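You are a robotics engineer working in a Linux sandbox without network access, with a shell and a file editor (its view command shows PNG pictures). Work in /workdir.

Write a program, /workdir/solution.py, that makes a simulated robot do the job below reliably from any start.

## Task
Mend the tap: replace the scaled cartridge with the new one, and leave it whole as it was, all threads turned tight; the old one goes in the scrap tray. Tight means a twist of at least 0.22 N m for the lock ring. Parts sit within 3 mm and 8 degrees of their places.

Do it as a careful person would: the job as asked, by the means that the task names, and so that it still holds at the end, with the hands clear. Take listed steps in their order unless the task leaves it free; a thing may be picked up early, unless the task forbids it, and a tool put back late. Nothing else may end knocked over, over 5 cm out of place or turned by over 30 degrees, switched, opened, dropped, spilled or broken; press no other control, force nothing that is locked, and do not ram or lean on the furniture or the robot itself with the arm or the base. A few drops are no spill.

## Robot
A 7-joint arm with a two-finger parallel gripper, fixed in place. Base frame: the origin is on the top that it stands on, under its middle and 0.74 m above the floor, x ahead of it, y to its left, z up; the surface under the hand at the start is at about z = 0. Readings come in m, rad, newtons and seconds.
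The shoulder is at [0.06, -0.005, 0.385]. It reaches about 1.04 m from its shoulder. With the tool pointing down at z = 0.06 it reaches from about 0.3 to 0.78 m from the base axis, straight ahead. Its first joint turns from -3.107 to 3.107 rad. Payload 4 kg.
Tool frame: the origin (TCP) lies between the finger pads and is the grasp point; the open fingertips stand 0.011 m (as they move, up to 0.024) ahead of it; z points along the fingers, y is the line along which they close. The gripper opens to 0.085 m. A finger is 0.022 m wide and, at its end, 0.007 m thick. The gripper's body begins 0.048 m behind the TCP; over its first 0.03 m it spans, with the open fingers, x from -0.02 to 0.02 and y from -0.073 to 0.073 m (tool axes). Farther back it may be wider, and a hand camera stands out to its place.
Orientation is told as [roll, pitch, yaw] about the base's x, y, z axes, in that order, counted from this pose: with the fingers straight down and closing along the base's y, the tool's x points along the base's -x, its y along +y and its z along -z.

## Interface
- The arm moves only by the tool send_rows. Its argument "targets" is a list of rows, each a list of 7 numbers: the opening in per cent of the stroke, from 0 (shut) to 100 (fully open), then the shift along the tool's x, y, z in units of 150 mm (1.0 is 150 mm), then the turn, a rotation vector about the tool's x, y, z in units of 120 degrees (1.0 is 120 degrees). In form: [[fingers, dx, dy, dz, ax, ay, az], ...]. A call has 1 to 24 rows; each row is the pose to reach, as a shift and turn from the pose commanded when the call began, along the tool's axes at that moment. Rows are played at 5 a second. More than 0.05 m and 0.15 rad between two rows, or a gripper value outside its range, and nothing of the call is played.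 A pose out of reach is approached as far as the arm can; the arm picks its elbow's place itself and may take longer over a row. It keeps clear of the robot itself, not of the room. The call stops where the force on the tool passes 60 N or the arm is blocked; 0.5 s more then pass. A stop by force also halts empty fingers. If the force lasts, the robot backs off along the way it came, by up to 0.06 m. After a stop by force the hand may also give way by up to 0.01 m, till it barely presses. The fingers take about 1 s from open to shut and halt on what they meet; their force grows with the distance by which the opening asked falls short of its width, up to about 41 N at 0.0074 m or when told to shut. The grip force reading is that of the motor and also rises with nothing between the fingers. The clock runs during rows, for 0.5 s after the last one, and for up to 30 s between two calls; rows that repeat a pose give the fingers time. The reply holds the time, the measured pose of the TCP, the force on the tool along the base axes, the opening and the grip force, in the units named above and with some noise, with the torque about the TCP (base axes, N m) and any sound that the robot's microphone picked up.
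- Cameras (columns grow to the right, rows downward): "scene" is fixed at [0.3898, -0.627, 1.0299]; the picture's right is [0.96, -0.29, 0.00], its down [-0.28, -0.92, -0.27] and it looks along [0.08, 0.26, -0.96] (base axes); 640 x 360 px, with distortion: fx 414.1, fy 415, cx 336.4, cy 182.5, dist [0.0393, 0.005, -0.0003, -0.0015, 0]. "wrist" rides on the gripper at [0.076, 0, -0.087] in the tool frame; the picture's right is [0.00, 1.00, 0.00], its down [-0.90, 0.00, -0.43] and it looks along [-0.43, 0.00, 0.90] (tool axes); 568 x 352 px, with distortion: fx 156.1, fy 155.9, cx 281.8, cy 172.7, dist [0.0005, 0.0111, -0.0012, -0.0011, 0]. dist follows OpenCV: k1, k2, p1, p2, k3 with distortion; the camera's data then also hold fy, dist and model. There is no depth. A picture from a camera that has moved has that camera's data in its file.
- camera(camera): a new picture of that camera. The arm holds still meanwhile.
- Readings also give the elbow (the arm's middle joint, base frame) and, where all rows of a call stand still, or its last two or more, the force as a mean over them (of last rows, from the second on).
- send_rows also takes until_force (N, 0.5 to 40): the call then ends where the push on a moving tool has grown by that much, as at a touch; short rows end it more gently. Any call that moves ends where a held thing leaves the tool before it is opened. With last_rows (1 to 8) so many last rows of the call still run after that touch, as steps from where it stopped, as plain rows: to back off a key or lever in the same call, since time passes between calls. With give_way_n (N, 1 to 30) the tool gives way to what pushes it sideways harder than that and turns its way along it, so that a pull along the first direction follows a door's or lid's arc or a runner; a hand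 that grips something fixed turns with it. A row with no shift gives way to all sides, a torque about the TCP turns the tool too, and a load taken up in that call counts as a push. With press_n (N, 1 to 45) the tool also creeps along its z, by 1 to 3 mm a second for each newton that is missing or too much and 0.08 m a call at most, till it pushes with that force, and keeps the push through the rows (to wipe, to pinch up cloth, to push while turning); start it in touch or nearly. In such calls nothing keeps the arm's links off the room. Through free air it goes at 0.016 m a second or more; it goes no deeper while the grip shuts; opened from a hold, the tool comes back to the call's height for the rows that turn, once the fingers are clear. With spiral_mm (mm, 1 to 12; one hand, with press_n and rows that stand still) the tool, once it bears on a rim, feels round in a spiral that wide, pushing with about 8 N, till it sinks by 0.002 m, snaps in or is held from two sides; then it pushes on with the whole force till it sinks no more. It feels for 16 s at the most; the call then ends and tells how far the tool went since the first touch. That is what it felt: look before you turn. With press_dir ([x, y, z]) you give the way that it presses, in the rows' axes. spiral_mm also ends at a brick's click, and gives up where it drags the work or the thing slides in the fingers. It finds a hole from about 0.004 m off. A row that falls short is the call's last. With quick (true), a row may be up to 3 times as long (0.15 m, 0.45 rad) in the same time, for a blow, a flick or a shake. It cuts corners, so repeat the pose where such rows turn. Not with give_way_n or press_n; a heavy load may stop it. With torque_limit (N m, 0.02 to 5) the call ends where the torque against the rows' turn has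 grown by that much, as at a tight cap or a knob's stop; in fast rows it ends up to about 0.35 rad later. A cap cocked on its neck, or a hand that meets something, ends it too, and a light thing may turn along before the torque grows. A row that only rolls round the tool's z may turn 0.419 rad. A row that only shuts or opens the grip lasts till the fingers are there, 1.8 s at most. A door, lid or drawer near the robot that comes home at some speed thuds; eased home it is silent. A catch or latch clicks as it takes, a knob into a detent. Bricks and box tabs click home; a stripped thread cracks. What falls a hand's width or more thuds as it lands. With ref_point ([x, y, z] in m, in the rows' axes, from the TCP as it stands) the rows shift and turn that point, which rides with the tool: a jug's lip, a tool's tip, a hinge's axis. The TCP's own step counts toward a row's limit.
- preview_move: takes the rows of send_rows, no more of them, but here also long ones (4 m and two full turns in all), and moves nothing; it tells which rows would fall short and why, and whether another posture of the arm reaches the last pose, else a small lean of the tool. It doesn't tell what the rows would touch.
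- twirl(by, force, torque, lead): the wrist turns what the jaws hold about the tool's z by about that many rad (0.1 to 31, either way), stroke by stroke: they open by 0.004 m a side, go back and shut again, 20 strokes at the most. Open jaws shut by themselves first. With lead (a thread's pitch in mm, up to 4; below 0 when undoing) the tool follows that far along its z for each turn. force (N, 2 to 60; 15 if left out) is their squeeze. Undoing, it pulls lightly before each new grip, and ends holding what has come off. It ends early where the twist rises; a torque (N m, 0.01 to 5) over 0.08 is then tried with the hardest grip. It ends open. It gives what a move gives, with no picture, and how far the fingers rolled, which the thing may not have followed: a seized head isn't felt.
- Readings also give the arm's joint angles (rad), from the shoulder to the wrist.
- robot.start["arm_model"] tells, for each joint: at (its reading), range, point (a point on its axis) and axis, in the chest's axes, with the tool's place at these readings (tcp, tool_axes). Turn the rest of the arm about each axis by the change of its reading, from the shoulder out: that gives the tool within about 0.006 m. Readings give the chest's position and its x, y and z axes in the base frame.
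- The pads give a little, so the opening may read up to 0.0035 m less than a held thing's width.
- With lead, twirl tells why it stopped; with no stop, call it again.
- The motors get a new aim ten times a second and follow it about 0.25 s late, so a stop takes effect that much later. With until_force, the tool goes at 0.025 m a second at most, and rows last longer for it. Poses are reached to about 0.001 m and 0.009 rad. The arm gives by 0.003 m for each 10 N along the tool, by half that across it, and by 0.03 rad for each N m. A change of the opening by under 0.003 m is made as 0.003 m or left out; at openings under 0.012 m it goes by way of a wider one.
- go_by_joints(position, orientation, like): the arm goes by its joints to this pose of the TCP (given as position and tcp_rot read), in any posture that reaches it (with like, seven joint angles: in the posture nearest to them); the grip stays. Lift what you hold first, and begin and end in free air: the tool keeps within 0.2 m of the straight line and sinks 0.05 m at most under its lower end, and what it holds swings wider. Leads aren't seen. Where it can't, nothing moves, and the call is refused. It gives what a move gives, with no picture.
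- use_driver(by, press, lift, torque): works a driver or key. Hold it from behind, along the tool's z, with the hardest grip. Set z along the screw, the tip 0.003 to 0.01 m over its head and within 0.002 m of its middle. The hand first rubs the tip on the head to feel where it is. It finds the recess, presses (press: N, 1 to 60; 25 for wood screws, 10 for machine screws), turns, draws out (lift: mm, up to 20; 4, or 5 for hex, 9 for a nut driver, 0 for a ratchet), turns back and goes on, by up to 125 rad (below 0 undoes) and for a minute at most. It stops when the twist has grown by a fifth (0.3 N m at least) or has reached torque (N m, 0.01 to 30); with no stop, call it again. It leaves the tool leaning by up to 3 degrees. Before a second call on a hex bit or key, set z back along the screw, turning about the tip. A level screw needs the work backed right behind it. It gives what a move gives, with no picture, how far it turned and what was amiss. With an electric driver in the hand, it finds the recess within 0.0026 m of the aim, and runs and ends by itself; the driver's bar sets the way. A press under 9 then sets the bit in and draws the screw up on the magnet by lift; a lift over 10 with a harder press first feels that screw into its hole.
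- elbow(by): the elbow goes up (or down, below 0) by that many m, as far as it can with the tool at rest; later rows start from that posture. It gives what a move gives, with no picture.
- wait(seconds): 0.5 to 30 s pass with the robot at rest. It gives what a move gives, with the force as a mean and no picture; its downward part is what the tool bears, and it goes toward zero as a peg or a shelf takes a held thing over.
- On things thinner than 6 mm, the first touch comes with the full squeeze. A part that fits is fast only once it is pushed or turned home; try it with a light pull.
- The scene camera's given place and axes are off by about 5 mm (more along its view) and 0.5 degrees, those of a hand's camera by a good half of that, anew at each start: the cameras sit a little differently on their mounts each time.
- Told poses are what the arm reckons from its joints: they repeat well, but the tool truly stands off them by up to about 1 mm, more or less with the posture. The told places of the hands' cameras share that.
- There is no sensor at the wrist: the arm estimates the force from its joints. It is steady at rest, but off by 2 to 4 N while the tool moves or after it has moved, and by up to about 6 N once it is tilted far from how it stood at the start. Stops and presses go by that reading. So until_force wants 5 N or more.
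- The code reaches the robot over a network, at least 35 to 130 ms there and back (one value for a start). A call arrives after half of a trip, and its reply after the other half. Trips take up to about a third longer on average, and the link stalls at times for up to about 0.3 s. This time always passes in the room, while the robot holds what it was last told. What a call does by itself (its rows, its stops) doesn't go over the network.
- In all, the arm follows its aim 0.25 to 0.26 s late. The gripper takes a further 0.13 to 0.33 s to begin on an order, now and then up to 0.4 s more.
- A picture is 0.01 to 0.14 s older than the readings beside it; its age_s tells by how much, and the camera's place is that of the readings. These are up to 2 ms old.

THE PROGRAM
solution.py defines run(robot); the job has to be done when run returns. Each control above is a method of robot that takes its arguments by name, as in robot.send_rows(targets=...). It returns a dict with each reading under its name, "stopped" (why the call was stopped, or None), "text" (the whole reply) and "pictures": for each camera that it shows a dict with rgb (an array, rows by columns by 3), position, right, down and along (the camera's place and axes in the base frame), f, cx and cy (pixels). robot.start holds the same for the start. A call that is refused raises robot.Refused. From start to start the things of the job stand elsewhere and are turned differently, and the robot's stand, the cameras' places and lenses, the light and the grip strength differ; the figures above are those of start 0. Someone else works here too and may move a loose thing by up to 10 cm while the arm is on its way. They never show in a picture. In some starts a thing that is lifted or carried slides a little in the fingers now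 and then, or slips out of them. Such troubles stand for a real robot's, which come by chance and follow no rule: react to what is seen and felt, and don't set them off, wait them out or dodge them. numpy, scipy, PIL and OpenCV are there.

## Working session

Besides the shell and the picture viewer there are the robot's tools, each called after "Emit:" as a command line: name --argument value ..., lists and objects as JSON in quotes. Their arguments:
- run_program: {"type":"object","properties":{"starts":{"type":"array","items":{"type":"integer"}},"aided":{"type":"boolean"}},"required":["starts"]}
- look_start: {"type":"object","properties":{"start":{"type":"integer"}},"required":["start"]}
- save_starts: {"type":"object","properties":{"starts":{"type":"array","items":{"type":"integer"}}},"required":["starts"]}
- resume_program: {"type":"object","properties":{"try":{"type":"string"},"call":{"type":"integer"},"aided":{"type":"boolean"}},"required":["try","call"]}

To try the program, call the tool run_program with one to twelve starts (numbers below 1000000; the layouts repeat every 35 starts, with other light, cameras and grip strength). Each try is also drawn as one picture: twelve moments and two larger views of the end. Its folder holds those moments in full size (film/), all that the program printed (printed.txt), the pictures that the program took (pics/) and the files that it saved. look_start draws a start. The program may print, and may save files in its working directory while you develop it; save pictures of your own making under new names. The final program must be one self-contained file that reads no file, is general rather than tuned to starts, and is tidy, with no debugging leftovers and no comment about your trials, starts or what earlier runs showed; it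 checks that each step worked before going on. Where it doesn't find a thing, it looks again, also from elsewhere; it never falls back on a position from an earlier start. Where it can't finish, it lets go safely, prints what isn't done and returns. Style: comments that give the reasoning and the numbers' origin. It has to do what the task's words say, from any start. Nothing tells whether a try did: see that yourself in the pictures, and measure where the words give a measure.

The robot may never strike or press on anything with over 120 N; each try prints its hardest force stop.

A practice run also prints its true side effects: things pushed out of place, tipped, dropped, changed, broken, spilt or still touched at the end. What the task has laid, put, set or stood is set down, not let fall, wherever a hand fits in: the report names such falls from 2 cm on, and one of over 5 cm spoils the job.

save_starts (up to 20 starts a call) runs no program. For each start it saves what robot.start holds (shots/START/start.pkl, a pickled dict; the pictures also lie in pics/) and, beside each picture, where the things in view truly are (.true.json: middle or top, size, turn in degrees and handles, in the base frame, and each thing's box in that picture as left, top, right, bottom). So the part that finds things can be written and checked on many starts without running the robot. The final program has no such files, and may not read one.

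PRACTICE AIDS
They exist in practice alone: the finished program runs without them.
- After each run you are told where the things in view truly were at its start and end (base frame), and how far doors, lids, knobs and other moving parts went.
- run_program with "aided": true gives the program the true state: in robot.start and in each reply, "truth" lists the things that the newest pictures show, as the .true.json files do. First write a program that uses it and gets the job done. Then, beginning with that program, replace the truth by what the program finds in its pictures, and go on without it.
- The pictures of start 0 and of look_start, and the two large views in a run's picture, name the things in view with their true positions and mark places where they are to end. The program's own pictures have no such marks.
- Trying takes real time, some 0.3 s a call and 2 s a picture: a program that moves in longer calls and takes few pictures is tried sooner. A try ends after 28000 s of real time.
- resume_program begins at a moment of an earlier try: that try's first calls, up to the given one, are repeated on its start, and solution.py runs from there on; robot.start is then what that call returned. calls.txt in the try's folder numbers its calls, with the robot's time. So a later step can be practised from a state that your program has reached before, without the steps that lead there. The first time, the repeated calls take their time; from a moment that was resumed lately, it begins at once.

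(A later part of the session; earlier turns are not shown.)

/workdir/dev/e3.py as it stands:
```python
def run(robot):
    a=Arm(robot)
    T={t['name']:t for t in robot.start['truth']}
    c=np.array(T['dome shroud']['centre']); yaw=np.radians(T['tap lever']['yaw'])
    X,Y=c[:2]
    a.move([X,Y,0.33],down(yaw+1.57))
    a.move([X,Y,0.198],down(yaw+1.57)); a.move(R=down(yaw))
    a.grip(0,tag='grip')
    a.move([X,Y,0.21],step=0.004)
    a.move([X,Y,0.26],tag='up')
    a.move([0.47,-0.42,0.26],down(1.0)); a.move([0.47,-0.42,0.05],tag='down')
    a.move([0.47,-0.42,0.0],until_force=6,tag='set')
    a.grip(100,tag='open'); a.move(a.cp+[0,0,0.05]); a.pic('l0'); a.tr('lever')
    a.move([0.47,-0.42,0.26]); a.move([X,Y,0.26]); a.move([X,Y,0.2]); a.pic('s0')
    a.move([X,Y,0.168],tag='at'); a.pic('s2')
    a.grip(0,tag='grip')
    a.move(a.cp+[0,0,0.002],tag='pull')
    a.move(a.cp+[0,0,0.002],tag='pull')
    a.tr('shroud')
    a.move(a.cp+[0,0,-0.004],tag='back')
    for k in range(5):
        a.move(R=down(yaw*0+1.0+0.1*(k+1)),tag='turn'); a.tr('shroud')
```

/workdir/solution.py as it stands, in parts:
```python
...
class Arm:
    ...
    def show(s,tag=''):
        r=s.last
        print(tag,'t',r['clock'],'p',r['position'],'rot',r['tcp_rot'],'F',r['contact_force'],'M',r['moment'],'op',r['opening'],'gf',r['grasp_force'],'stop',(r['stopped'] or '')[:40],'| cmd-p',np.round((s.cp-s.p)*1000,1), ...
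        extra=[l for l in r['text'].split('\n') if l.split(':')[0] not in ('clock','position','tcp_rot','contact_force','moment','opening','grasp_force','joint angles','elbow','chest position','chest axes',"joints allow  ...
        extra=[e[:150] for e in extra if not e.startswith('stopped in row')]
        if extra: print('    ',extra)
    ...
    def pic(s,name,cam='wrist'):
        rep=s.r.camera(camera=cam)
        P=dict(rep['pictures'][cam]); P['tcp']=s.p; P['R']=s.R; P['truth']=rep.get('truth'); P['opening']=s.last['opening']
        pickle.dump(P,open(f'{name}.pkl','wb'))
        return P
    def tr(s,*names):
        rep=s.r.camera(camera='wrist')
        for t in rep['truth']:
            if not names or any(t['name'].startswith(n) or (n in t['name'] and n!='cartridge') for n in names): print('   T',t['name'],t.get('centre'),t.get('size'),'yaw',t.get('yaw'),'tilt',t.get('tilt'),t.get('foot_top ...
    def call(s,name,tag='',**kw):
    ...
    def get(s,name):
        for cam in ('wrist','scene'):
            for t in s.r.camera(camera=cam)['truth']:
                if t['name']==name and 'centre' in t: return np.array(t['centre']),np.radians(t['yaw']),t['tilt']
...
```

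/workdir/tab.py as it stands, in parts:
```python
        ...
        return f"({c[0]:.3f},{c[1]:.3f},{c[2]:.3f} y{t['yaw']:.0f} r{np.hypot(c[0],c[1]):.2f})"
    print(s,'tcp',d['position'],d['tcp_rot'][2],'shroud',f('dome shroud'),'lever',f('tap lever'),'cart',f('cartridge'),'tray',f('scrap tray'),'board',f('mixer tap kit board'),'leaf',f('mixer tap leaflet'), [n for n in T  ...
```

```bash
mkdir -p /workdir/dev/src; cd /workdir; cat > dev/src/00_head.py <<'E'
import cv2
import numpy as np
from scipy import ndimage
from scipy.optimize import least_squares
from scipy.spatial.transform import Rotation

UP = np.array([0.0, 0.0, 1.0])
STROKE = 0.085
BOARD_Z = 0.009
BOARD_HALF = np.array([0.42, 0.15])


class Trouble(Exception):
    """A step has not worked and cannot be made good."""


def wrap(angle):
    """The same angle within -pi..pi."""
    return (angle + np.pi) % (2 * np.pi) - np.pi


def heading(angle):
    return np.array([np.cos(angle), np.sin(angle)])


def spin(yaw):
    """Rotation about the vertical."""
    return Rotation.from_euler("z", yaw).as_matrix()


def at(xy, z):
    return np.array([xy[0], xy[1], z], float)


FINGERS_DOWN = np.diag([-1.0, 1.0, -1.0])


def attitude(yaw, lean=0.0):
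    """Tool axes: fingers down, leaned about the closing line towards the camera's side.

    The camera then stands on the side opposite to heading(yaw)."""
    return spin(yaw) @ Rotation.from_euler("y", lean).as_matrix() @ FINGERS_DOWN
E
cat > dev/src/10_arm.py <<'E'


class Arm:
    """Moves the tool in base coordinates and keeps the latest readings."""

    ROW_STEP, ROW_TURN = 0.04, 0.13     # just inside a row's limits of 0.05 m and 0.15 rad
    ROWS = 24

    def __init__(self, robot):
        self.robot = robot
        self.sounds = []
        self._note(robot.start)
        self.resync()
        self.fingers = 100.0
        model = robot.start["arm_model"]
        self.axis = np.array(robot.start["chest position"][:2]) + model["point"][0][:2]

    def _note(self, reply):
        self.reply = reply
        self.p = np.array(reply["position"], float)
        self.R = Rotation.from_euler("xyz", reply["tcp_rot"]).as_matrix() @ FINGERS_DOWN
        self.opening = reply["opening"]
        self.force = np.array(reply.get("mean force", reply["contact_force"]), float)
        self.sounds += [line[7:] for line in reply["text"].splitlines() if line.startswith("heard: ")]

    def resync(self):
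        """Take the measured pose as the commanded one, which the robot does not tell."""
        self.aim_p, self.aim_R = self.p.copy(), self.R.copy()

    @property
    def yaw(self):
        return np.arctan2(-self.R[0, 1], self.R[1, 1])

    @property
    def lean(self):
        return np.arcsin(np.clip(self.R[2, 0], -1, 1))

    def bearing(self, xy):
        return np.arctan2(xy[1] - self.axis[1], xy[0] - self.axis[0])

    def radius(self, xy):
        return np.hypot(xy[0] - self.axis[0], xy[1] - self.axis[1])

    def winding(self, xy, yaw):
        """The last joint's angle, roughly, for this yaw: 0 with the camera away from the base."""
        return wrap(yaw - self.bearing(xy) - np.pi)

    def play(self, poses, **options):
        """Run through (position, axes) poses; False if a call stopped or fell short."""
        for first in range(0, len(poses), self.ROWS):
            part = poses[first:first + self.ROWS]
            rows = [[self.fingers, *(self.aim_R.T @ (p - self.aim_p) / 0.15),
                     *(Rotation.from_matrix(self.aim_R.T @ R).as_rotvec() / np.radians(120))] for p, R in part]
            self._note(self.robot.send_rows(targets=np.array(rows, float).tolist(), **options))
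            if self.reply["stopped"] or "out of reach" in self.reply["text"]:
                self.resync()
                return False
            self.aim_p, self.aim_R = part[-1]
        return True

    def line(self, p=None, R=None, step=ROW_STEP, turn=ROW_TURN, rest=0, **options):
        """Go straight to a pose, then stand still for `rest` rows."""
        p = self.aim_p if p is None else np.asarray(p, float)
        R = self.aim_R if R is None else R
        twist = Rotation.from_matrix(R @ self.aim_R.T).as_rotvec()
        n = max(1, int(np.ceil(max(np.linalg.norm(p - self.aim_p) / step, np.linalg.norm(twist) / turn))))
        poses = [(self.aim_p + (p - self.aim_p) * s, Rotation.from_rotvec(twist * s).as_matrix() @ self.aim_R)
                 for s in np.arange(1, n + 1) / n]
        return self.play(poses + poses[-1:] * rest, **options)

    def rise(self, by, **options):
        return self.line(self.aim_p + by * UP, **options)

    def swing(self, p, yaw, lean=0.0):
        """Go straight to p in free air, turning the way that keeps the last joint off its ends."""
        self.resync()
        p0, lean0, joint = self.p, self.lean, self.reply["joint angles"][6]
        w0 = joint + wrap(self.winding(p0, self.yaw) - joint)
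        w1 = self.winding(p, yaw)
        sweep = wrap(self.bearing(p) - self.bearing(p0))
        turn = abs(w1 - w0) + abs(sweep) + abs(lean - lean0)
        n = max(1, int(np.ceil(max(np.linalg.norm(p - p0) / self.ROW_STEP, turn / self.ROW_TURN))))
        poses = []
        for s in np.arange(1, n + 1) / n:
            facing = self.bearing(p0) + sweep * s + np.pi + w0 + (w1 - w0) * s
            poses.append((p0 + (p - p0) * s, attitude(facing, lean0 + (lean - lean0) * s)))
        # A call's turns are counted from its first pose, so each must stay under half a turn.
        return all(self.play(poses[i:i + 20]) for i in range(0, n, 20))

    def settle(self, p, R, point=np.zeros(3), within=0.0003, tries=6):
        """Trim the aim till `point` (tool axes) is where the pose (p, R) would have it.

        The joints stick within about 0.5 mm, so only part of the error is added each time."""
        goal = p + R @ point
        for _ in range(tries):
            error = goal - (self.p + self.R @ point)
            tilt = Rotation.from_matrix(R @ self.R.T).as_rotvec()
            if np.hypot(*error[:2]) < within and abs(error[2]) < 2.5 * within and np.linalg.norm(tilt) < 0.009:
                break
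            turned = Rotation.from_rotvec(0.4 * tilt).as_matrix() @ self.aim_R
            self.line(self.aim_p + 0.6 * error + (self.aim_R - turned) @ point, turned)

    def open_to(self, width):
        self.fingers = float(np.clip(100 * width / STROKE, 0, 100))
        self.line(rest=2)

    def shut(self):
        self.open_to(0.0)
E
cat > dev/aid1.py <<'E'

import pickle
def lead(w): return 0.011+np.sqrt(0.0575**2-(w/2-0.0055)**2)-0.044
class Aid:
    def __init__(s,robot):
        s.r=robot; s.a=Arm(robot); s.n=0; s.T={}; s.upd(robot.start); s.db=[]
    def upd(s,rep):
        for t in rep['truth']: s.T[t['name']+('' if 'centre' in t else '_top')]=t
    def pic(s,tag,cam='wrist'):
        rep=s.r.camera(camera=cam); s.upd(rep); a=s.a
        P=dict(rep['pictures'][cam]); P.update(tcp=a.p,R=a.R,truth=rep['truth'],opening=a.opening,tag=tag,cam=cam,q=a.reply['joint angles'])
        s.db.append(P)
    def pose(s,name):
        s.upd(s.a.reply); t=s.T[name]; c=np.array(t['centre']); y=np.radians(t['yaw'])
        off={'tap lever':(0.032,0),'cartridge':(0,0.0015),'scaled cartridge':(0,0.0015)}.get(name,(0,0))
        Rz=spin(y)
        return c+Rz@np.array([*off,0]),y,t['tilt']
    def log(s,tag,name):
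        a=s.a; c,y,t=s.pose(name); d=a.R.T@(c-a.p)
        print(f"{a.reply['clock']:.0f} {tag} {name}: inhand {np.round(d*1000)} yaw {np.degrees(wrap(y-a.yaw)):.0f} tilt {t} z {c[2]:.3f} op {a.opening} gf {a.reply['grasp_force']} {a.sounds} {(a.reply['stopped'] or '')[:90]} {'SHORT' if 'out of reach' in a.reply['text'] else ''}"); a.sounds=[]
def seg(p,a,b):
    d=b-a; t=np.clip((p-a)@d/max(d@d,1e-9),0,1); return np.linalg.norm(p-a-t*d)
def run(robot):
    s=Aid(robot)
    try: job(s)
    finally: pickle.dump(s.db,open('db.pkl','wb'))
def job(s):
    a=s.a; T=s.T
    if 'dome shroud' not in T: s.pic('x','scene')
    c,ty,_=s.pose('dome shroud'); X=c[:2]
    out=a.bearing(X)+np.pi
    a.swing(at(X,0.38),out); s.pic('over'); s.pic('scene','scene')
    ly=ty if abs(a.winding(X,ty))<np.pi/2 else ty+np.pi
    for k,w in enumerate((-2.3,-0.77,0.77,2.3)):
        a.swing(at(X,0.235 if k%2==0 else 0.27),out+w); s.pic('cal')
    ts=np.array(T['mixer tap']['centre'][:2]); 
    if 'mixer tap kit board' in T: b=T['mixer tap kit board']; bc=np.array(b['centre'][:2]); by=np.radians(b['yaw'])
    else: print('no board'); return
    obst=[(ts-0.05*heading(ty),ts+0.05*heading(ty),0.115),(np.array(T['scrap tray_top']['top'][:2]),)*2+(0.08,),(s.pose('cartridge')[0][:2],)*2+(0.05,)]
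    def spot(lever=False):
        best=None
        for u in np.arange(-0.38,0.381,0.01):
            for v in np.arange(-0.11,0.111,0.01):
                p=bc+spin(by)[:2,:2]@[u,v]; r=a.radius(p)
                if not 0.33<r<0.67: continue
                for y in ((by,by+np.pi) if lever else (by,)):
                    q=p-0.08*heading(y) if lever else p
                    if abs((q-bc)@heading(by))>0.41: continue
                    cl=min(min(seg(p,*o[:2]),seg(q,*o[:2])+0.03)-o[2] for o in obst)
                    sc=min(cl,0.07)-0.05*np.linalg.norm(p-X)
                    if best is None or sc>best[0]: best=(sc,p,y,q,cl)
        obst.append((best[1],best[3],0.03)); print('spot',best[1],best[4]); return best[1],best[2]
    def goodyaw(p,y,n=2):
        return min((y+k*2*np.pi/n for k in range(n)),key=lambda y:abs(a.winding(p,y)))
    def carry(name,p,yaw,z,lean=0):
        if a.p[2]<z-0.005: a.line(at(a.aim_p,z)); s.log('up',name)
        a.swing(at(p,z),yaw,lean); s.log('over',name)
    def held(name):
        return np.linalg.norm(s.pose(name)[0]-a.p)<0.06 and a.opening>0.005
    def put(name,p,yaw,z,w,lean=0):
        carry(name,p,yaw,0.26,lean); 
        a.line(at(p,z+0.012)); s.log('low',name); s.pic('held '+name)
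        if not held(name): s.pic('lost','scene'); a.robot.wait(seconds=2); s.pic('lost'); s.log('LOST',name); raise SystemExit
        a.rise(-0.03,step=0.002,until_force=5); s.log('touch',name)
        a.open_to(w); s.pic('left '+name); s.log('left',name); a.resync(); a.rise(0.04); s.pic('hover '+name); a.line(at(a.aim_p,0.26))
    def fetch(name,z,hover,n,lean=0,dy=0):
        c,y,_=s.pose(name); c0=c
        gy=lambda c,y: (goodyaw(c,y+dy,n) if n else goodyaw(c,by))if not lean else a.bearing(c)+np.pi
        a.swing(at(c,0.26),gy(c,y),lean); a.open_to(0.085); s.pic('high '+name)
        for k in range(8):
            c,y,_=s.pose(name); a.swing(at(c,hover),gy(c,y),lean); s.pic('hover '+name); c2,_,_=s.pose(name)
            if k and np.linalg.norm(c2-c)<0.0012: break
        if np.linalg.norm(c-c0)>0.003: print('MOVED',name,c-c0)
        a.line(at(c,z)); a.settle(at(c,z),attitude(gy(c,y),lean)); s.pic('around '+name); 
        if np.linalg.norm(s.pose(name)[0]-c)>0.003: print('MOVED LATE',name,s.pose(name)[0]-c); a.rise(0.1); return fetch(name,z,hover,n,lean,dy)
        a.shut(); s.log('grip',name); s.pic('grip '+name)
    def pull(name,z,yaw,lean=0):
        a.swing(at(X,0.26),yaw,lean); a.line(at(X,z+0.03)); s.pic('ontap '+name); a.line(at(X,z)); a.settle(at(X,z),attitude(yaw,lean)); s.pic('tap around '+name); a.shut(); s.log('grip',name); s.pic('tap grip '+name)
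        a.rise(0.012,step=0.002); s.log('pulled',name); a.rise(0.035,step=0.01); s.log('clear',name)
    P={}
    pull('tap lever',0.198,ly); p,y=spot(True); put('tap lever',p,y+ly-ty,0.034,0.075)
    pull('dome shroud',0.168,out); p,y=spot(); put('dome shroud',p,goodyaw(p,by),0.032,0.08)
    a.swing(at(X,0.26),out); a.line(at(X,0.2)); s.pic('ontap lock ring'); z=0.170
    for k in range(10):
        a.swing(at(X,0.2 if k==0 else z),out-1.5); a.line(at(X,z)); a.settle(at(X,z),attitude(out-1.5)); 
        if k==0: s.pic('tap around lock ring')
        a.shut(); z+=0.0015*3/6.283
        a.line(at(a.aim_p,z),attitude(out+1.5)); 
        if k<5: a.open_to(0.06); continue
        a.rise(0.003,rest=2); lag=a.aim_p[2]-a.p[2]; print('stroke',k,round(lag*1000,1),a.force,s.pose('lock ring'))
        if lag<0.0012: break
        a.rise(-0.003); a.open_to(0.06)
    s.pic('tap grip lock ring'); a.rise(0.04,step=0.01); s.log('clear','lock ring')
    p,y=spot(); put('lock ring',p,goodyaw(p,by),0.031,0.075)
    a.swing(at(X,0.26),out); a.line(at(X,0.2)); 
    for w in (ty+np.pi/2,): a.swing(at(X,0.19),w); s.pic('notch old')
    print('old yaw - tap yaw',np.degrees(wrap(s.pose('scaled cartridge')[1]-ty)))
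    tr=np.array(T['scrap tray_top']['top']); lean=float(np.arcsin(np.clip((a.radius(tr)-0.68)/0.31,0,0.55)))
    pull('scaled cartridge',0.187,out+(1.57 if a.radius(X)<0.45 else 0),lean)
    carry('scaled cartridge',tr,a.bearing(tr)+np.pi,0.25,lean); a.line(at(tr,0.12)); s.pic('tray'); s.upd(a.reply); tr2=np.array(T['scrap tray_top']['top'])
    if np.linalg.norm(tr2-tr)>0.003: print('MOVED tray',tr2-tr)
    a.line(at(tr2,0.12)); a.line(at(tr2,0.089)); s.log('low','scaled cartridge');a.rise(-0.03,step=0.002,until_force=5); a.open_to(0.05); s.log('left','scaled cartridge'); a.resync(); a.rise(0.04); s.pic('in tray'); a.line(at(a.aim_p,0.25))
    a.swing(at(X,0.25),ty+np.pi/2); a.open_to(0.085); a.line(at(X,0.18)); s.pic('empty'); a.line(at(X,0.26))
    c=s.pose('cartridge')[0]
    if a.radius(c)>0.66:
        fetch('cartridge',0.073,0.105,0,0.35); p,y=spot(); put('cartridge',p,a.bearing(p)+np.pi,0.073,0.06,0.35)
    s.pose('cartridge'); oy=ty
    dy=goodyaw(X,ty,4)-ty
    c,y,_=s.pose('cartridge')
    dy=min((k*np.pi/2 for k in range(4)),key=lambda d:max(abs(a.winding(X,ty+d)),abs(a.winding(c,y+d))))
    fetch('cartridge',0.083,0.105,1,0,dy)
    def place(name,z0,z1,yaw,push):
        carry(name,X,yaw,0.26); a.line(at(X,z0)); a.settle(at(X,z0),attitude(yaw)); s.log('above',name); s.pic('above '+name)
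        if not held(name): s.pic('lost','scene'); a.robot.wait(seconds=2); s.pic('lost'); s.log('LOST',name); raise SystemExit
        d=s.pose(name)[0]-a.p
        if np.hypot(*d[:2])>0.0012: a.line(a.aim_p-at(d,0)); print('shift',d)
        for k in range(4):
            a.line(at(a.aim_p,z1-0.003),step=0.002,until_force=6); s.log('down',name)
            if a.p[2]<z1+0.003: break
        if push:
            a.sounds=[]
            for k in range(8):
                a.rise(-0.002,rest=2)
                if a.sounds: break
            print('push',k,a.force,a.p[2],a.sounds); a.resync
            a.rise(a.p[2]-a.aim_p[2])
    place('cartridge',0.236,0.197,ty+dy,False); a.open_to(0.06); s.log('left','cartridge'); a.resync(); s.pic('seated cartridge'); a.line(at(X,0.26))
    fetch('lock ring',0.031,0.06,0)
    place('lock ring',0.218,0.1745,out+1.5,False); z=0.174
    for k in range(10):
        z-=0.0015*3/6.283; y0=a.yaw
        if not a.line(at(a.aim_p,z),attitude(out-1.5),turn=0.13,torque_limit=0.3): 
            print('tight',k,a.reply['stopped'][:50],wrap(a.yaw-y0),s.pose('lock ring')); break
        a.open_to(0.06); a.swing(at(X,z),out+1.5); a.settle(at(X,z),attitude(out+1.5)); a.shut()
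    o=[]
    for k in range(8):
        a.line(R=spin(-0.025)@a.aim_R); lag=Rotation.from_matrix(a.R@a.aim_R.T).as_rotvec()[2]; o.append((round(lag*1000),a.reply['moment'][2]))
    print(o,a.sounds)
    a.open_to(0.08); a.resync(); s.pic('seated lock ring'); a.line(at(X,0.26))
    fetch('dome shroud',0.032,0.062,0); place('dome shroud',0.22,0.170,out,True); a.open_to(0.085); s.log('left','dome shroud'); a.resync(); a.rise(0.03); s.pic('seated dome shroud'); a.line(at(X,0.26))
    fetch('tap lever',0.034,0.066,1,0,ly-ty); place('tap lever',0.222,0.2,ly,True); a.open_to(0.085); s.log('left','tap lever'); a.resync(); a.rise(0.035); s.pic('seated tap lever'); a.line(at(X,0.33))
E
cat dev/src/00_head.py dev/src/10_arm.py dev/aid1.py > solution.py
```

```text
(no output)
```

Emit:
run_program --starts '[0]' --aided true

```text
start 0: the program ran to its end; ended at 510 s after 357 calls; force stops 0; side effects: none; picture: runs/021_start0/film.png
truly, at the start (base frame, m): mixer tap middle [0.324, -0.374, 0.083], turned 15.0 degrees; cartridge middle [0.612, -0.478, 0.043], turned 104.0 degrees; dome shroud middle [0.353, -0.366, 0.158], turned 15.0 degrees; tap lever middle [0.322, -0.374, 0.188], turned 15.0 degrees; scrap tray top [0.652, -0.35, 0.013], turned 172.0 degrees; mixer tap leaflet middle [0.515, -0.005, 0.133], turned -9.0 degrees; mixer tap kit board middle [0.417, -0.372, 0.005], turned 2.0 degrees
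truly, at the end (base frame, m): mixer tap middle [0.324, -0.374, 0.083], turned 15.0 degrees; dome shroud middle [0.353, -0.366, 0.158], turned 16.0 degrees; tap lever middle [0.322, -0.374, 0.188], turned 15.0 degrees; scaled cartridge middle [0.654, -0.351, 0.047], turned 26.0 degrees; scrap tray top [0.652, -0.35, 0.013], turned 172.0 degrees; mixer tap kit board middle [0.417, -0.372, 0.005], turned 2.0 degrees; scrap tray middle [0.652, -0.35, 0.023], turned 172.0 degrees
aw -90 tilt 0 z 0.157 op 0.0088 gf 41.3 [] stopped in row 3: the force on the tool changed by as much as was asked; the commanded pos 
289 down cartridge: inhand [-0. -0. 45.] yaw -90 tilt 0 z 0.157 op 0.0088 gf 41.0 [] stopped in row 3: the force on the tool changed by as much as was asked; the commanded pos 
292 left cartridge: inhand [-0. -0. 45.] yaw -90 tilt 0 z 0.157 op 0.06 gf 0.0 []  
308 grip lock ring: inhand [-0.  0. 14.] yaw -83 tilt 0 z 0.017 op 0.048 gf 39.1 []  
310 up lock ring: inhand [-1.  1. 15.] yaw -83 tilt 0 z 0.245 op 0.048 gf 39.7 []  
312 over lock ring: inhand [-0.  1. 14.] yaw -83 tilt 0 z 0.245 op 0.048 gf 39.4 []  
316 above lock ring: inhand [-1.  1. 14.] yaw -83 tilt 0 z 0.204 op 0.048 gf 39.6 []  
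321 down lock ring: inhand [-0.  0. 14.] yaw -84 tilt 0 z 0.160 op 0.048 gf 39.1 [] stopped in row 23: the force on the tool changed by as much as was asked; the commanded po 
tight 6 stopped in row 11: the torque grew by the amount a -1.142179307165586 (array([ 0.353, -0.366,  0.155]), np.float64(2.076941809873252), 0)
[(11, -0.29), (12, -0.28), (12, 0.42), (11, 0.63), (17, -0.02), (18, 0.6), (23, 0.32), (26, 0.09)] []
446 grip dome shroud: inhand [ 0. -0. 10.] yaw -113 tilt 0 z 0.022 op 0.0544 gf 39.1 []  
448 up dome shroud: inhand [ 0. -0. 10.] yaw -113 tilt 0 z 0.251 op 0.0544 gf 39.7 []  
450 over dome shroud: inhand [ 0. -0.  9.] yaw -113 tilt 0 z 0.250 op 0.0544 gf 39.7 []  
456 above dome shroud: inhand [ 0. -0. 10.] yaw -113 tilt 0 z 0.210 op 0.0544 gf 39.7 []  
462 down dome shroud: inhand [0. 0. 9.] yaw -113 tilt 0 z 0.160 op 0.0544 gf 39.8 [] stopped in row 3: the force on the tool changed by as much as was asked; the commanded pos 
push 5 [-5.45  6.76 24.87] 0.1682 ['snap']
472 left dome shroud: inhand [-1. -0. 10.] yaw -113 tilt 0 z 0.158 op 0.0852 gf 0.1 ['snap']  
485 grip tap lever: inhand [-0. -0. 10.] yaw 180 tilt 0 z 0.024 op 0.0464 gf 39.7 []  
487 up tap lever: inhand [ 1.  0. 11.] yaw 180 tilt 0 z 0.250 op 0.0464 gf 40.0 []  
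490 over tap lever: inhand [ 0.  0. 10.] yaw -180 tilt 0 z 0.249 op 0.0464 gf 39.4 []  
495 above tap lever: inhand [ 1.  0. 10.] yaw -180 tilt 0 z 0.212 op 0.0464 gf 40.0 []  
498 down tap lever: inhand [ 0. -0. 11.] yaw -180 tilt 0 z 0.189 op 0.0464 gf 40.4 [] stopped in row 13: the force on the tool changed by as much as was asked; the commanded po 
push 5 [-4.67  7.19 22.38] 0.1983 ['snap']
508 left tap lever: inhand [ 0. -0. 10.] yaw -180 tilt 0 z 0.188 op 0.0852 gf 0.1 ['snap']
```

```bash
cd /workdir; d=$(ls -d runs/* | tail -1); cat $d/printed.txt | cut -c1-130 | head -70
```

```text
26 grip tap lever: inhand [ 0. -0. 10.] yaw -180 tilt 0 z 0.188 op 0.0464 gf 39.7 []  
28 pulled tap lever: inhand [ 0. -0. 10.] yaw -180 tilt 0 z 0.200 op 0.0464 gf 39.6 ['pop']  
29 clear tap lever: inhand [-0.  0. 10.] yaw -180 tilt 0 z 0.236 op 0.0464 gf 38.8 []  
spot [ 0.09579896 -0.34319221] 0.07014770599350519
30 up tap lever: inhand [ 0.  0. 10.] yaw -180 tilt 0 z 0.250 op 0.0464 gf 38.8 []  
32 over tap lever: inhand [0. 1. 9.] yaw -180 tilt 0 z 0.251 op 0.0464 gf 39.2 []  
34 low tap lever: inhand [-0.  1. 10.] yaw -180 tilt 0 z 0.036 op 0.0464 gf 39.4 []  
36 touch tap lever: inhand [ 0.  1. 10.] yaw 180 tilt 0 z 0.024 op 0.0464 gf 39.6 [] stopped in row 8: the force on the tool chang
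38 left tap lever: inhand [ 0.  0. 10.] yaw 180 tilt 0 z 0.024 op 0.0752 gf 0.1 []  
49 grip dome shroud: inhand [-0. -0. 11.] yaw -114 tilt 0 z 0.158 op 0.0548 gf 40.4 []  
51 pulled dome shroud: inhand [ 0. -1. 11.] yaw -114 tilt 0 z 0.170 op 0.0548 gf 39.9 ['pop']  
52 clear dome shroud: inhand [ 0. -1. 11.] yaw -114 tilt 0 z 0.205 op 0.0548 gf 40.3 []  
spot [ 0.53308795 -0.25787907] 0.07042054510697852
53 up dome shroud: inhand [ 0. -1. 11.] yaw -114 tilt 0 z 0.250 op 0.0548 gf 39.8 []  
56 over dome shroud: inhand [-0. -0. 11.] yaw -113 tilt 0 z 0.249 op 0.0544 gf 40.1 []  
58 low dome shroud: inhand [ 1. -0. 11.] yaw -113 tilt 0 z 0.033 op 0.0544 gf 40.2 []  
60 touch dome shroud: inhand [-0. -0. 11.] yaw -113 tilt 0 z 0.022 op 0.0544 gf 39.8 [] stopped in row 8: the force on the tool ch
62 left dome shroud: inhand [ 1. -0. 11.] yaw -113 tilt 0 z 0.022 op 0.0804 gf 0.1 []  
stroke 5 3.1 [ 0.99 -0.66 -7.51] (array([ 0.353, -0.366,  0.16 ]), np.float64(-0.5934119456780721), 0)
stroke 6 -0.3 [-0.51  1.06  0.58] (array([ 0.354, -0.366,  0.164]), np.float64(2.3911010752322315), 0)
189 clear lock ring: inhand [ 1.  1. 14.] yaw -78 tilt 0 z 0.204 op 0.0484 gf 39.9 []  
spot [ 0.1210217  -0.49240284] 0.07221307285311433
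190 up lock ring: inhand [ 0.  1. 14.] yaw -83 tilt 0 z 0.246 op 0.048 gf 37.7 []  
192 over lock ring: inhand [ 1.  1. 14.] yaw -82 tilt 1 z 0.246 op 0.048 gf 38.1 []  
194 low lock ring: inhand [ 1. -0. 14.] yaw -82 tilt 0 z 0.028 op 0.048 gf 38.8 []  
196 touch lock ring: inhand [ 1.  1. 14.] yaw -82 tilt 0 z 0.017 op 0.048 gf 38.3 [] stopped in row 8: the force on the tool chang
198 left lock ring: inhand [ 1.  1. 14.] yaw -82 tilt 0 z 0.017 op 0.0752 gf 0.0 []  
old yaw - tap yaw 0.0
213 grip scaled cartridge: inhand [-0. -1. 30.] yaw -114 tilt 0 z 0.157 op 0.024 gf 41.0 []  
215 pulled scaled cartridge: inhand [ 0. -1. 30.] yaw -114 tilt 0 z 0.169 op 0.024 gf 40.6 []  
216 clear scaled cartridge: inhand [-0.  0. 30.] yaw -114 tilt 0 z 0.204 op 0.024 gf 41.0 []  
217 up scaled cartridge: inhand [-0. -1. 30.] yaw -114 tilt 0 z 0.220 op 0.024 gf 40.4 []  
220 over scaled cartridge: inhand [-0. -1. 30.] yaw -114 tilt 1 z 0.220 op 0.024 gf 40.6 []  
223 low scaled cartridge: inhand [ 0. -1. 30.] yaw -120 tilt 1 z 0.062 op 0.0236 gf 41.1 []  
226 left scaled cartridge: inhand [-0. -1. 33.] yaw -123 tilt 0 z 0.047 op 0.0504 gf 0.1 []  
250 grip cartridge: inhand [-11.   0.  28.] yaw -35 tilt 0 z 0.043 op 0.0236 gf 40.9 []  
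spot [ 0.50079021 -0.47914103] 0.05951086547726937
251 up cartridge: inhand [-11.  -0.  28.] yaw -35 tilt 0 z 0.230 op 0.0236 gf 41.2 []  
252 over cartridge: inhand [-10.  -0.  28.] yaw -36 tilt 0 z 0.230 op 0.0236 gf 40.5 []  
254 low cartridge: inhand [-11.  -0.  28.] yaw -36 tilt 0 z 0.055 op 0.0236 gf 40.6 []  
256 touch cartridge: inhand [-11.   0.  28.] yaw -36 tilt 0 z 0.043 op 0.0236 gf 41.1 [] stopped in row 8: the force on the tool c
258 left cartridge: inhand [-11.   0.  28.] yaw -36 tilt 0 z 0.043 op 0.0604 gf 0.0 []  
275 grip cartridge: inhand [-0. -0. 40.] yaw -90 tilt 0 z 0.043 op 0.0088 gf 40.1 []  
276 up cartridge: inhand [-1.  0. 40.] yaw -90 tilt 0 z 0.220 op 0.0088 gf 40.8 []  
279 over cartridge: inhand [-1. -0. 45.] yaw -90 tilt 0 z 0.215 op 0.0088 gf 40.5 []  
281 above cartridge: inhand [-0. -1. 45.] yaw -90 tilt 0 z 0.191 op 0.0088 gf 40.9 []  
286 down cartridge: inhand [-0. -0. 45.] yaw -90 tilt 0 z 0.157 op 0.0088 gf 40.9 [] stopped in row 20: the force on the tool chan
287 down cartridge: inhand [-0. -0. 45.] yaw -90 tilt 0 z 0.157 op 0.0088 gf 40.5 [] stopped in row 3: the force on the tool chang
288 down cartridge: inhand [-0. -0. 45.] yaw -90 tilt 0 z 0.157 op 0.0088 gf 41.3 [] stopped in row 3: the force on the tool chang
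289 down cartridge: inhand [-0. -0. 45.] yaw -90 tilt 0 z 0.157 op 0.0088 gf 41.0 [] stopped in row 3: the force on the tool chang
292 left cartridge: inhand [-0. -0. 45.] yaw -90 tilt 0 z 0.157 op 0.06 gf 0.0 []  
308 grip lock ring: inhand [-0.  0. 14.] yaw -83 tilt 0 z 0.017 op 0.048 gf 39.1 []  
310 up lock ring: inhand [-1.  1. 15.] yaw -83 tilt 0 z 0.245 op 0.048 gf 39.7 []  
312 over lock ring: inhand [-0.  1. 14.] yaw -83 tilt 0 z 0.245 op 0.048 gf 39.4 []  
316 above lock ring: inhand [-1.  1. 14.] yaw -83 tilt 0 z 0.204 op 0.048 gf 39.6 []  
321 down lock ring: inhand [-0.  0. 14.] yaw -84 tilt 0 z 0.160 op 0.048 gf 39.1 [] stopped in row 23: the force on the tool chang
tight 6 stopped in row 11: the torque grew by the amount a -1.142179307165586 (array([ 0.353, -0.366,  0.155]), np.float64(2.07694
[(11, -0.29), (12, -0.28), (12, 0.42), (11, 0.63), (17, -0.02), (18, 0.6), (23, 0.32), (26, 0.09)] []
446 grip dome shroud: inhand [ 0. -0. 10.] yaw -113 tilt 0 z 0.022 op 0.0544 gf 39.1 []  
448 up dome shroud: inhand [ 0. -0. 10.] yaw -113 tilt 0 z 0.251 op 0.0544 gf 39.7 []  
450 over dome shroud: inhand [ 0. -0.  9.] yaw -113 tilt 0 z 0.250 op 0.0544 gf 39.7 []  
456 above dome shroud: inhand [ 0. -0. 10.] yaw -113 tilt 0 z 0.210 op 0.0544 gf 39.7 []  
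462 down dome shroud: inhand [0. 0. 9.] yaw -113 tilt 0 z 0.160 op 0.0544 gf 39.8 [] stopped in row 3: the force on the tool chang
push 5 [-5.45  6.76 24.87] 0.1682 ['snap']
472 left dome shroud: inhand [-1. -0. 10.] yaw -113 tilt 0 z 0.158 op 0.0852 gf 0.1 ['snap']  
485 grip tap lever: inhand [-0. -0. 10.] yaw 180 tilt 0 z 0.024 op 0.0464 gf 39.7 []  
487 up tap lever: inhand [ 1.  0. 11.] yaw 180 tilt 0 z 0.250 op 0.0464 gf 40.0 []  
490 over tap lever: inhand [ 0.  0. 10.] yaw -180 tilt 0 z 0.249 op 0.0464 gf 39.4 []  
495 above tap lever: inhand [ 1.  0. 10.] yaw -180 tilt 0 z 0.212 op 0.0464 gf 40.0 []  
498 down tap lever: inhand [ 0. -0. 11.] yaw -180 tilt 0 z 0.189 op 0.0464 gf 40.4 [] stopped in row 13: the force on the tool cha
```

```bash
cd /workdir; python3 - <<'E'
s=open('dev/aid1.py').read()
s=s.replace("""    s=Aid(robot)
    try: job(s)
    finally: pickle.dump(s.db,open('db.pkl','wb'))""","""    s=Aid(robot)
    import contextlib
    with open('log.txt','w') as f, contextlib.redirect_stdout(f):
        try: job(s)
        except SystemExit: pass
        finally: pickle.dump(s.db,open('db.pkl','wb'))""")
s=s.replace("(a.reply['stopped'] or '')[:90]","(a.reply['stopped'] or '')[15:70]")
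s=s.replace("""    else: print('no board'); return""","""    else:
        tr=np.array(T['scrap tray_top']['top'][:2]); by=np.radians(45*round(np.degrees(np.arctan2(*(tr-ts)[::-1]))/45)); bc=ts+0.03*heading(by); print('no board')""")
open('dev/aid1.py','w').write(s)
E
cat dev/src/00_head.py dev/src/10_arm.py dev/aid1.py > solution.py; df -h /workdir | tail -1; du -sh runs/021_start0
```

```text
/dev/vda        252G  1.7G   80G   2% /
66M	runs/021_start0
```

Emit:
run_program --starts '[1,2,3,4,6,11,12,15,18,21,25,32]' --aided true

```text
start 1: the program ran to its end; ended at 285 s after 198 calls; force stops 0; side effects: none; picture: runs/022_start1/film.png
truly, at the start (base frame, m): mixer tap middle [0.048, -0.509, 0.083], turned -57.0 degrees; cartridge middle [0.116, -0.725, 0.043], turned 143.0 degrees; dome shroud middle [0.064, -0.534, 0.158], turned -57.0 degrees; tap lever middle [0.047, -0.507, 0.188], turned -57.0 degrees; scrap tray top [0.204, -0.664, 0.013], turned -40.0 degrees; mixer tap kit board middle [0.035, -0.492, 0.005], turned -46.0 degrees; mixer tap leaflet middle [0.341, -0.307, 0.133], turned -59.0 degrees
truly, at the end (base frame, m): mixer tap middle [0.048, -0.509, 0.083], turned -57.0 degrees; cartridge middle [0.122, -0.722, 0.043], turned 166.0 degrees; lock ring middle [-0.188, -0.276, 0.017], turned 18.0 degrees; dome shroud middle [-0.083, -0.313, 0.022], turned -14.0 degrees; tap lever middle [-0.184, -0.409, 0.024], turned -47.0 degrees; scaled cartridge middle [0.203, -0.664, 0.047], turned -44.0 degrees; scrap tray top [0.204, -0.664, 0.013], turned -40.0 degrees; wax tin middle [-0.357, 0.046, 0.01], turned -45.0 degrees; mixer tap kit board middle [0.035, -0.492, 0.005], turned -46.0 degrees; yellow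 carton middle [-0.389, 0.127, 0.009], turned -39.0 degrees

start 2: the program ran to its end; ended at 525 s after 376 calls; force stops 0; side effects: none; picture: runs/022_start2/film.png
truly, at the start (base frame, m): mixer tap middle [0.098, -0.534, 0.083], turned -42.0 degrees; cartridge middle [0.058, -0.691, 0.043], turned -172.0 degrees; dome shroud middle [0.12, -0.554, 0.158], turned -42.0 degrees; tap lever middle [0.097, -0.532, 0.188], turned -42.0 degrees; scrap tray top [0.225, -0.801, 0.013], turned 13.0 degrees; mixer tap kit board middle [0.101, -0.565, 0.005], turned -46.0 degrees
truly, at the end (base frame, m): mixer tap middle [0.098, -0.534, 0.083], turned -42.0 degrees; dome shroud middle [0.12, -0.554, 0.158], turned -40.0 degrees; tap lever middle [0.096, -0.533, 0.188], turned -42.0 degrees; scaled cartridge middle [0.224, -0.802, 0.047], turned -38.0 degrees; scrap tray top [0.225, -0.801, 0.013], turned 13.0 degrees; mixer tap kit board middle [0.101, -0.565, 0.005], turned -46.0 degrees; mixer tap leaflet middle [0.361, -0.324, 0.133], turned -36.0 degrees; scrap tray middle [0.225, -0.801, 0.023], turned 13.0 degrees

start 3: the program ran to its end; ended at 516 s after 366 calls; force stops 0; side effects: none; picture: runs/022_start3/film.png
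truly, at the start (base frame, m): mixer tap middle [-0.009, -0.493, 0.083], turned -53.0 degrees; cartridge middle [0.146, -0.63, 0.043], turned 35.0 degrees; dome shroud middle [0.009, -0.518, 0.158], turned -53.0 degrees; tap lever middle [-0.01, -0.492, 0.188], turned -53.0 degrees; scrap tray top [0.242, -0.736, 0.013], turned -44.0 degrees; mixer tap kit board middle [-0.001, -0.527, 0.005], turned -44.0 degrees; mixer tap leaflet middle [0.177, -0.3, 0.133], turned -42.0 degrees
truly, at the end (base frame, m): mixer tap middle [-0.009, -0.494, 0.083], turned -53.0 degrees; dome shroud middle [0.009, -0.518, 0.158], turned -54.0 degrees; tap lever middle [-0.01, -0.492, 0.188], turned -53.0 degrees; scaled cartridge middle [0.244, -0.737, 0.047], turned -34.0 degrees; scrap tray top [0.242, -0.737, 0.013], turned -44.0 degrees; mixer tap kit board middle [-0.001, -0.527, 0.005], turned -44.0 degrees; mixer tap leaflet middle [0.177, -0.3, 0.133], turned -42.0 degrees; scrap tray middle [0.242, -0.737, 0.023], turned -44.0 degrees

start 4: the program ran to its end; ended at 502 s after 356 calls; force stops 0; side effects: none; picture: runs/022_start4/film.png
truly, at the start (base frame, m): mixer tap middle [0.073, -0.457, 0.083], turned -35.0 degrees; cartridge middle [0.126, -0.713, 0.043], turned -2.0 degrees; dome shroud middle [0.098, -0.474, 0.158], turned -35.0 degrees; tap lever middle [0.071, -0.456, 0.188], turned -35.0 degrees; scrap tray top [0.337, -0.707, 0.013], turned -46.0 degrees; mixer tap kit board middle [0.099, -0.492, 0.005], turned -46.0 degrees
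truly, at the end (base frame, m): mixer tap middle [0.073, -0.457, 0.083], turned -35.0 degrees; dome shroud middle [0.098, -0.474, 0.16], turned -38.0 degrees; tap lever middle [0.071, -0.456, 0.188], turned -35.0 degrees; scaled cartridge middle [0.335, -0.709, 0.047], turned -18.0 degrees; scrap tray top [0.336, -0.707, 0.013], turned -46.0 degrees; mixer tap kit board middle [0.099, -0.492, 0.005], turned -46.0 degrees; mixer tap leaflet middle [0.342, -0.306, 0.133], turned -45.0 degrees

start 6: the program ran to its end; ended at 312 s after 209 calls; force stops 0; side effects: none; picture: runs/022_start6/film.png
truly, at the start (base frame, m): mixer tap middle [0.054, -0.48, 0.083], turned -48.0 degrees; cartridge middle [0.105, -0.676, 0.043], turned 116.0 degrees; dome shroud middle [0.074, -0.502, 0.158], turned -48.0 degrees; tap lever middle [0.053, -0.478, 0.188], turned -48.0 degrees; scrap tray top [0.296, -0.701, 0.013], turned -43.0 degrees; mixer tap leaflet middle [0.336, -0.325, 0.133], turned -34.0 degrees; mixer tap kit board middle [0.047, -0.498, 0.005], turned -43.0 degrees
truly, at the end (base frame, m): mixer tap middle [0.054, -0.48, 0.083], turned -48.0 degrees; cartridge middle [-0.209, -0.21, 0.028], turned 48.0 degrees; lock ring middle [-0.135, -0.341, 0.017], turned 36.0 degrees; dome shroud middle [0.268, -0.556, 0.022], turned 1.0 degrees; tap lever middle [-0.19, -0.427, 0.024], turned -43.0 degrees; scaled cartridge middle [0.295, -0.702, 0.047], turned -35.0 degrees; scrap tray top [0.296, -0.7, 0.013], turned -43.0 degrees; mixer tap kit board middle [0.047, -0.498, 0.005], turned -43.0 degrees; mixer tap leaflet middle [0.336, -0.325, 0.133], turned -34.0 degrees; scrap tray middle [0.296, -0.7, 0.023], turned -43.0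 degrees

start 11: the program ran to its end; ended at 536 s after 364 calls; force stops 0; side effects: none; picture: runs/022_start11/film.png
truly, at the start (base frame, m): mixer tap middle [0.174, -0.338, 0.083], turned -11.0 degrees; cartridge middle [0.404, -0.394, 0.043], turned 126.0 degrees; dome shroud middle [0.204, -0.344, 0.158], turned -11.0 degrees; tap lever middle [0.172, -0.338, 0.188], turned -11.0 degrees; scrap tray top [0.582, -0.294, 0.013], turned 1.0 degrees; mixer tap kit board middle [0.263, -0.32, 0.005], turned 1.0 degrees
truly, at the end (base frame, m): mixer tap middle [0.174, -0.339, 0.083], turned -11.0 degrees; dome shroud middle [0.204, -0.344, 0.158], turned -2.0 degrees; tap lever middle [0.172, -0.337, 0.188], turned -12.0 degrees; scaled cartridge middle [0.581, -0.295, 0.047], turned -63.0 degrees; scrap tray top [0.582, -0.294, 0.013], turned 1.0 degrees; mixer tap kit board middle [0.263, -0.32, 0.005], turned 1.0 degrees; mixer tap leaflet middle [0.363, -0.007, 0.133], turned -12.0 degrees

start 12: the program ran to its end; ended at 524 s after 376 calls; force stops 0; side effects: none; picture: runs/022_start12/film.png
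truly, at the start (base frame, m): mixer tap middle [0.006, -0.524, 0.083], turned -55.0 degrees; cartridge middle [0.152, -0.643, 0.043], turned -158.0 degrees; dome shroud middle [0.023, -0.549, 0.158], turned -55.0 degrees; tap lever middle [0.005, -0.522, 0.188], turned -55.0 degrees; scrap tray top [0.082, -0.765, 0.013], turned 136.0 degrees; mixer tap leaflet middle [0.329, -0.389, 0.133], turned -28.0 degrees; mixer tap kit board middle [0.0, -0.542, 0.005], turned -46.0 degrees
truly, at the end (base frame, m): mixer tap middle [0.006, -0.525, 0.083], turned -55.0 degrees; dome shroud middle [0.023, -0.549, 0.16], turned -53.0 degrees; tap lever middle [0.005, -0.523, 0.188], turned -55.0 degrees; scaled cartridge middle [0.081, -0.765, 0.047], turned -50.0 degrees; scrap tray top [0.082, -0.765, 0.013], turned 136.0 degrees; mixer tap kit board middle [0.0, -0.542, 0.005], turned -46.0 degrees; scrap tray middle [0.082, -0.765, 0.023], turned 136.0 degrees; mixer tap leaflet middle [0.329, -0.389, 0.133], turned -28.0 degrees

start 15: the program ran to its end; ended at 578 s after 395 calls; force stops 0; side effects: none; picture: runs/022_start15/film.png
truly, at the start (base frame, m): mixer tap middle [0.037, -0.452, 0.083], turned -34.0 degrees; cartridge middle [0.129, -0.677, 0.043], turned 140.0 degrees; dome shroud middle [0.062, -0.468, 0.158], turned -34.0 degrees; tap lever middle [0.035, -0.45, 0.188], turned -34.0 degrees; scrap tray top [0.19, -0.586, 0.013], turned -46.0 degrees; mixer tap kit board middle [0.026, -0.416, 0.005], turned -44.0 degrees; scrap tray middle [0.19, -0.586, 0.023], turned -46.0 degrees
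truly, at the end (base frame, m): mixer tap middle [0.037, -0.452, 0.083], turned -33.0 degrees; dome shroud middle [0.062, -0.468, 0.158], turned -24.0 degrees; tap lever middle [0.035, -0.45, 0.188], turned -34.0 degrees; scaled cartridge middle [0.188, -0.589, 0.047], turned -22.0 degrees; scrap tray top [0.19, -0.586, 0.013], turned -46.0 degrees; mixer tap kit board middle [0.026, -0.416, 0.005], turned -44.0 degrees; scrap tray middle [0.19, -0.586, 0.023], turned -46.0 degrees; mixer tap leaflet middle [0.284, -0.244, 0.133], turned -35.0 degrees

start 18: the program ran to its end; ended at 538 s after 374 calls; force stops 0; side effects: none; picture: runs/022_start18/film.png
truly, at the start (base frame, m): mixer tap middle [0.248, -0.302, 0.083], turned 20.0 degrees; cartridge middle [0.447, -0.382, 0.043], turned -102.0 degrees; dome shroud middle [0.276, -0.292, 0.158], turned 20.0 degrees; tap lever middle [0.246, -0.303, 0.188], turned 20.0 degrees; scrap tray top [0.497, -0.263, 0.013], turned 92.0 degrees; mixer tap kit board middle [0.302, -0.314, 0.005], turned 0.0 degrees
truly, at the end (base frame, m): mixer tap middle [0.248, -0.303, 0.083], turned 20.0 degrees; dome shroud middle [0.276, -0.292, 0.158], turned 17.0 degrees; tap lever middle [0.246, -0.303, 0.188], turned 20.0 degrees; scaled cartridge middle [0.497, -0.266, 0.047], turned -47.0 degrees; scrap tray top [0.497, -0.263, 0.013], turned 92.0 degrees; mixer tap kit board middle [0.302, -0.315, 0.005], turned 0.0 degrees; scrap tray middle [0.497, -0.263, 0.023], turned 92.0 degrees; mixer tap leaflet middle [0.412, 0.018, 0.133], turned -3.0 degrees

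start 21: the program ran to its end; ended at 488 s after 341 calls; force stops 0; side effects: none; picture: runs/022_start21/film.png
truly, at the start (base frame, m): mixer tap middle [0.386, 0.295, 0.083], turned 89.0 degrees; cartridge middle [0.393, 0.467, 0.043], turned -60.0 degrees; dome shroud middle [0.387, 0.325, 0.158], turned 89.0 degrees; tap lever middle [0.386, 0.292, 0.188], turned 89.0 degrees; scrap tray top [0.356, 0.685, 0.013], turned 91.0 degrees; mixer tap kit board middle [0.383, 0.366, 0.005], turned 91.0 degrees
truly, at the end (base frame, m): mixer tap middle [0.386, 0.295, 0.083], turned 89.0 degrees; dome shroud middle [0.387, 0.325, 0.159], turned 90.0 degrees; tap lever middle [0.386, 0.293, 0.188], turned 89.0 degrees; scaled cartridge middle [0.357, 0.686, 0.047], turned 111.0 degrees; scrap tray top [0.356, 0.686, 0.013], turned 91.0 degrees; mixer tap kit board middle [0.383, 0.366, 0.005], turned 91.0 degrees; mixer tap leaflet middle [0.048, 0.473, 0.133], turned 93.0 degrees

start 25: the program ran to its end; ended at 433 s after 317 calls; force stops 0; side effects: none; picture: runs/022_start25/film.png
truly, at the start (base frame, m): mixer tap middle [0.364, 0.352, 0.083], turned 74.0 degrees; cartridge middle [0.387, 0.536, 0.043], turned 16.0 degrees; dome shroud middle [0.373, 0.381, 0.158], turned 74.0 degrees; tap lever middle [0.363, 0.35, 0.188], turned 74.0 degrees; scrap tray top [0.356, 0.769, 0.013], turned 91.0 degrees; mixer tap leaflet middle [0.09, 0.4, 0.133], turned 95.0 degrees; mixer tap kit board middle [0.379, 0.45, 0.005], turned 91.0 degrees
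truly, at the end (base frame, m): mixer tap middle [0.364, 0.352, 0.083], turned 74.0 degrees; dome shroud middle [0.373, 0.381, 0.161], turned 72.0 degrees; tap lever middle [0.365, 0.349, 0.189], turned 75.0 degrees; scaled cartridge middle [0.359, 0.769, 0.047], turned 92.0 degrees; scrap tray top [0.356, 0.769, 0.013], turned 91.0 degrees; mixer tap kit board middle [0.379, 0.45, 0.005], turned 91.0 degrees; mixer tap leaflet middle [0.09, 0.4, 0.133], turned 95.0 degrees

start 32: the program ran to its end; ended at 584 s after 393 calls; force stops 0; side effects: none; picture: runs/022_start32/film.png
truly, at the start (base frame, m): mixer tap middle [0.163, -0.541, 0.083], turned -73.0 degrees; cartridge middle [0.318, -0.669, 0.043], turned -78.0 degrees; dome shroud middle [0.172, -0.569, 0.158], turned -73.0 degrees; tap lever middle [0.163, -0.539, 0.188], turned -73.0 degrees; scrap tray top [0.393, -0.745, 0.013], turned -45.0 degrees; mixer tap kit board middle [0.152, -0.534, 0.005], turned -45.0 degrees
truly, at the end (base frame, m): mixer tap middle [0.164, -0.54, 0.083], turned -73.0 degrees; dome shroud middle [0.172, -0.569, 0.16], turned -77.0 degrees; tap lever middle [0.163, -0.538, 0.188], turned -72.0 degrees; scaled cartridge middle [0.393, -0.746, 0.047], turned -58.0 degrees; scrap tray top [0.393, -0.745, 0.013], turned -45.0 degrees; mixer tap kit board middle [0.152, -0.533, 0.005], turned -45.0 degrees; scrap tray middle [0.393, -0.745, 0.023], turned -45.0 degrees; mixer tap leaflet middle [0.446, -0.346, 0.133], turned -52.0 degrees
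```

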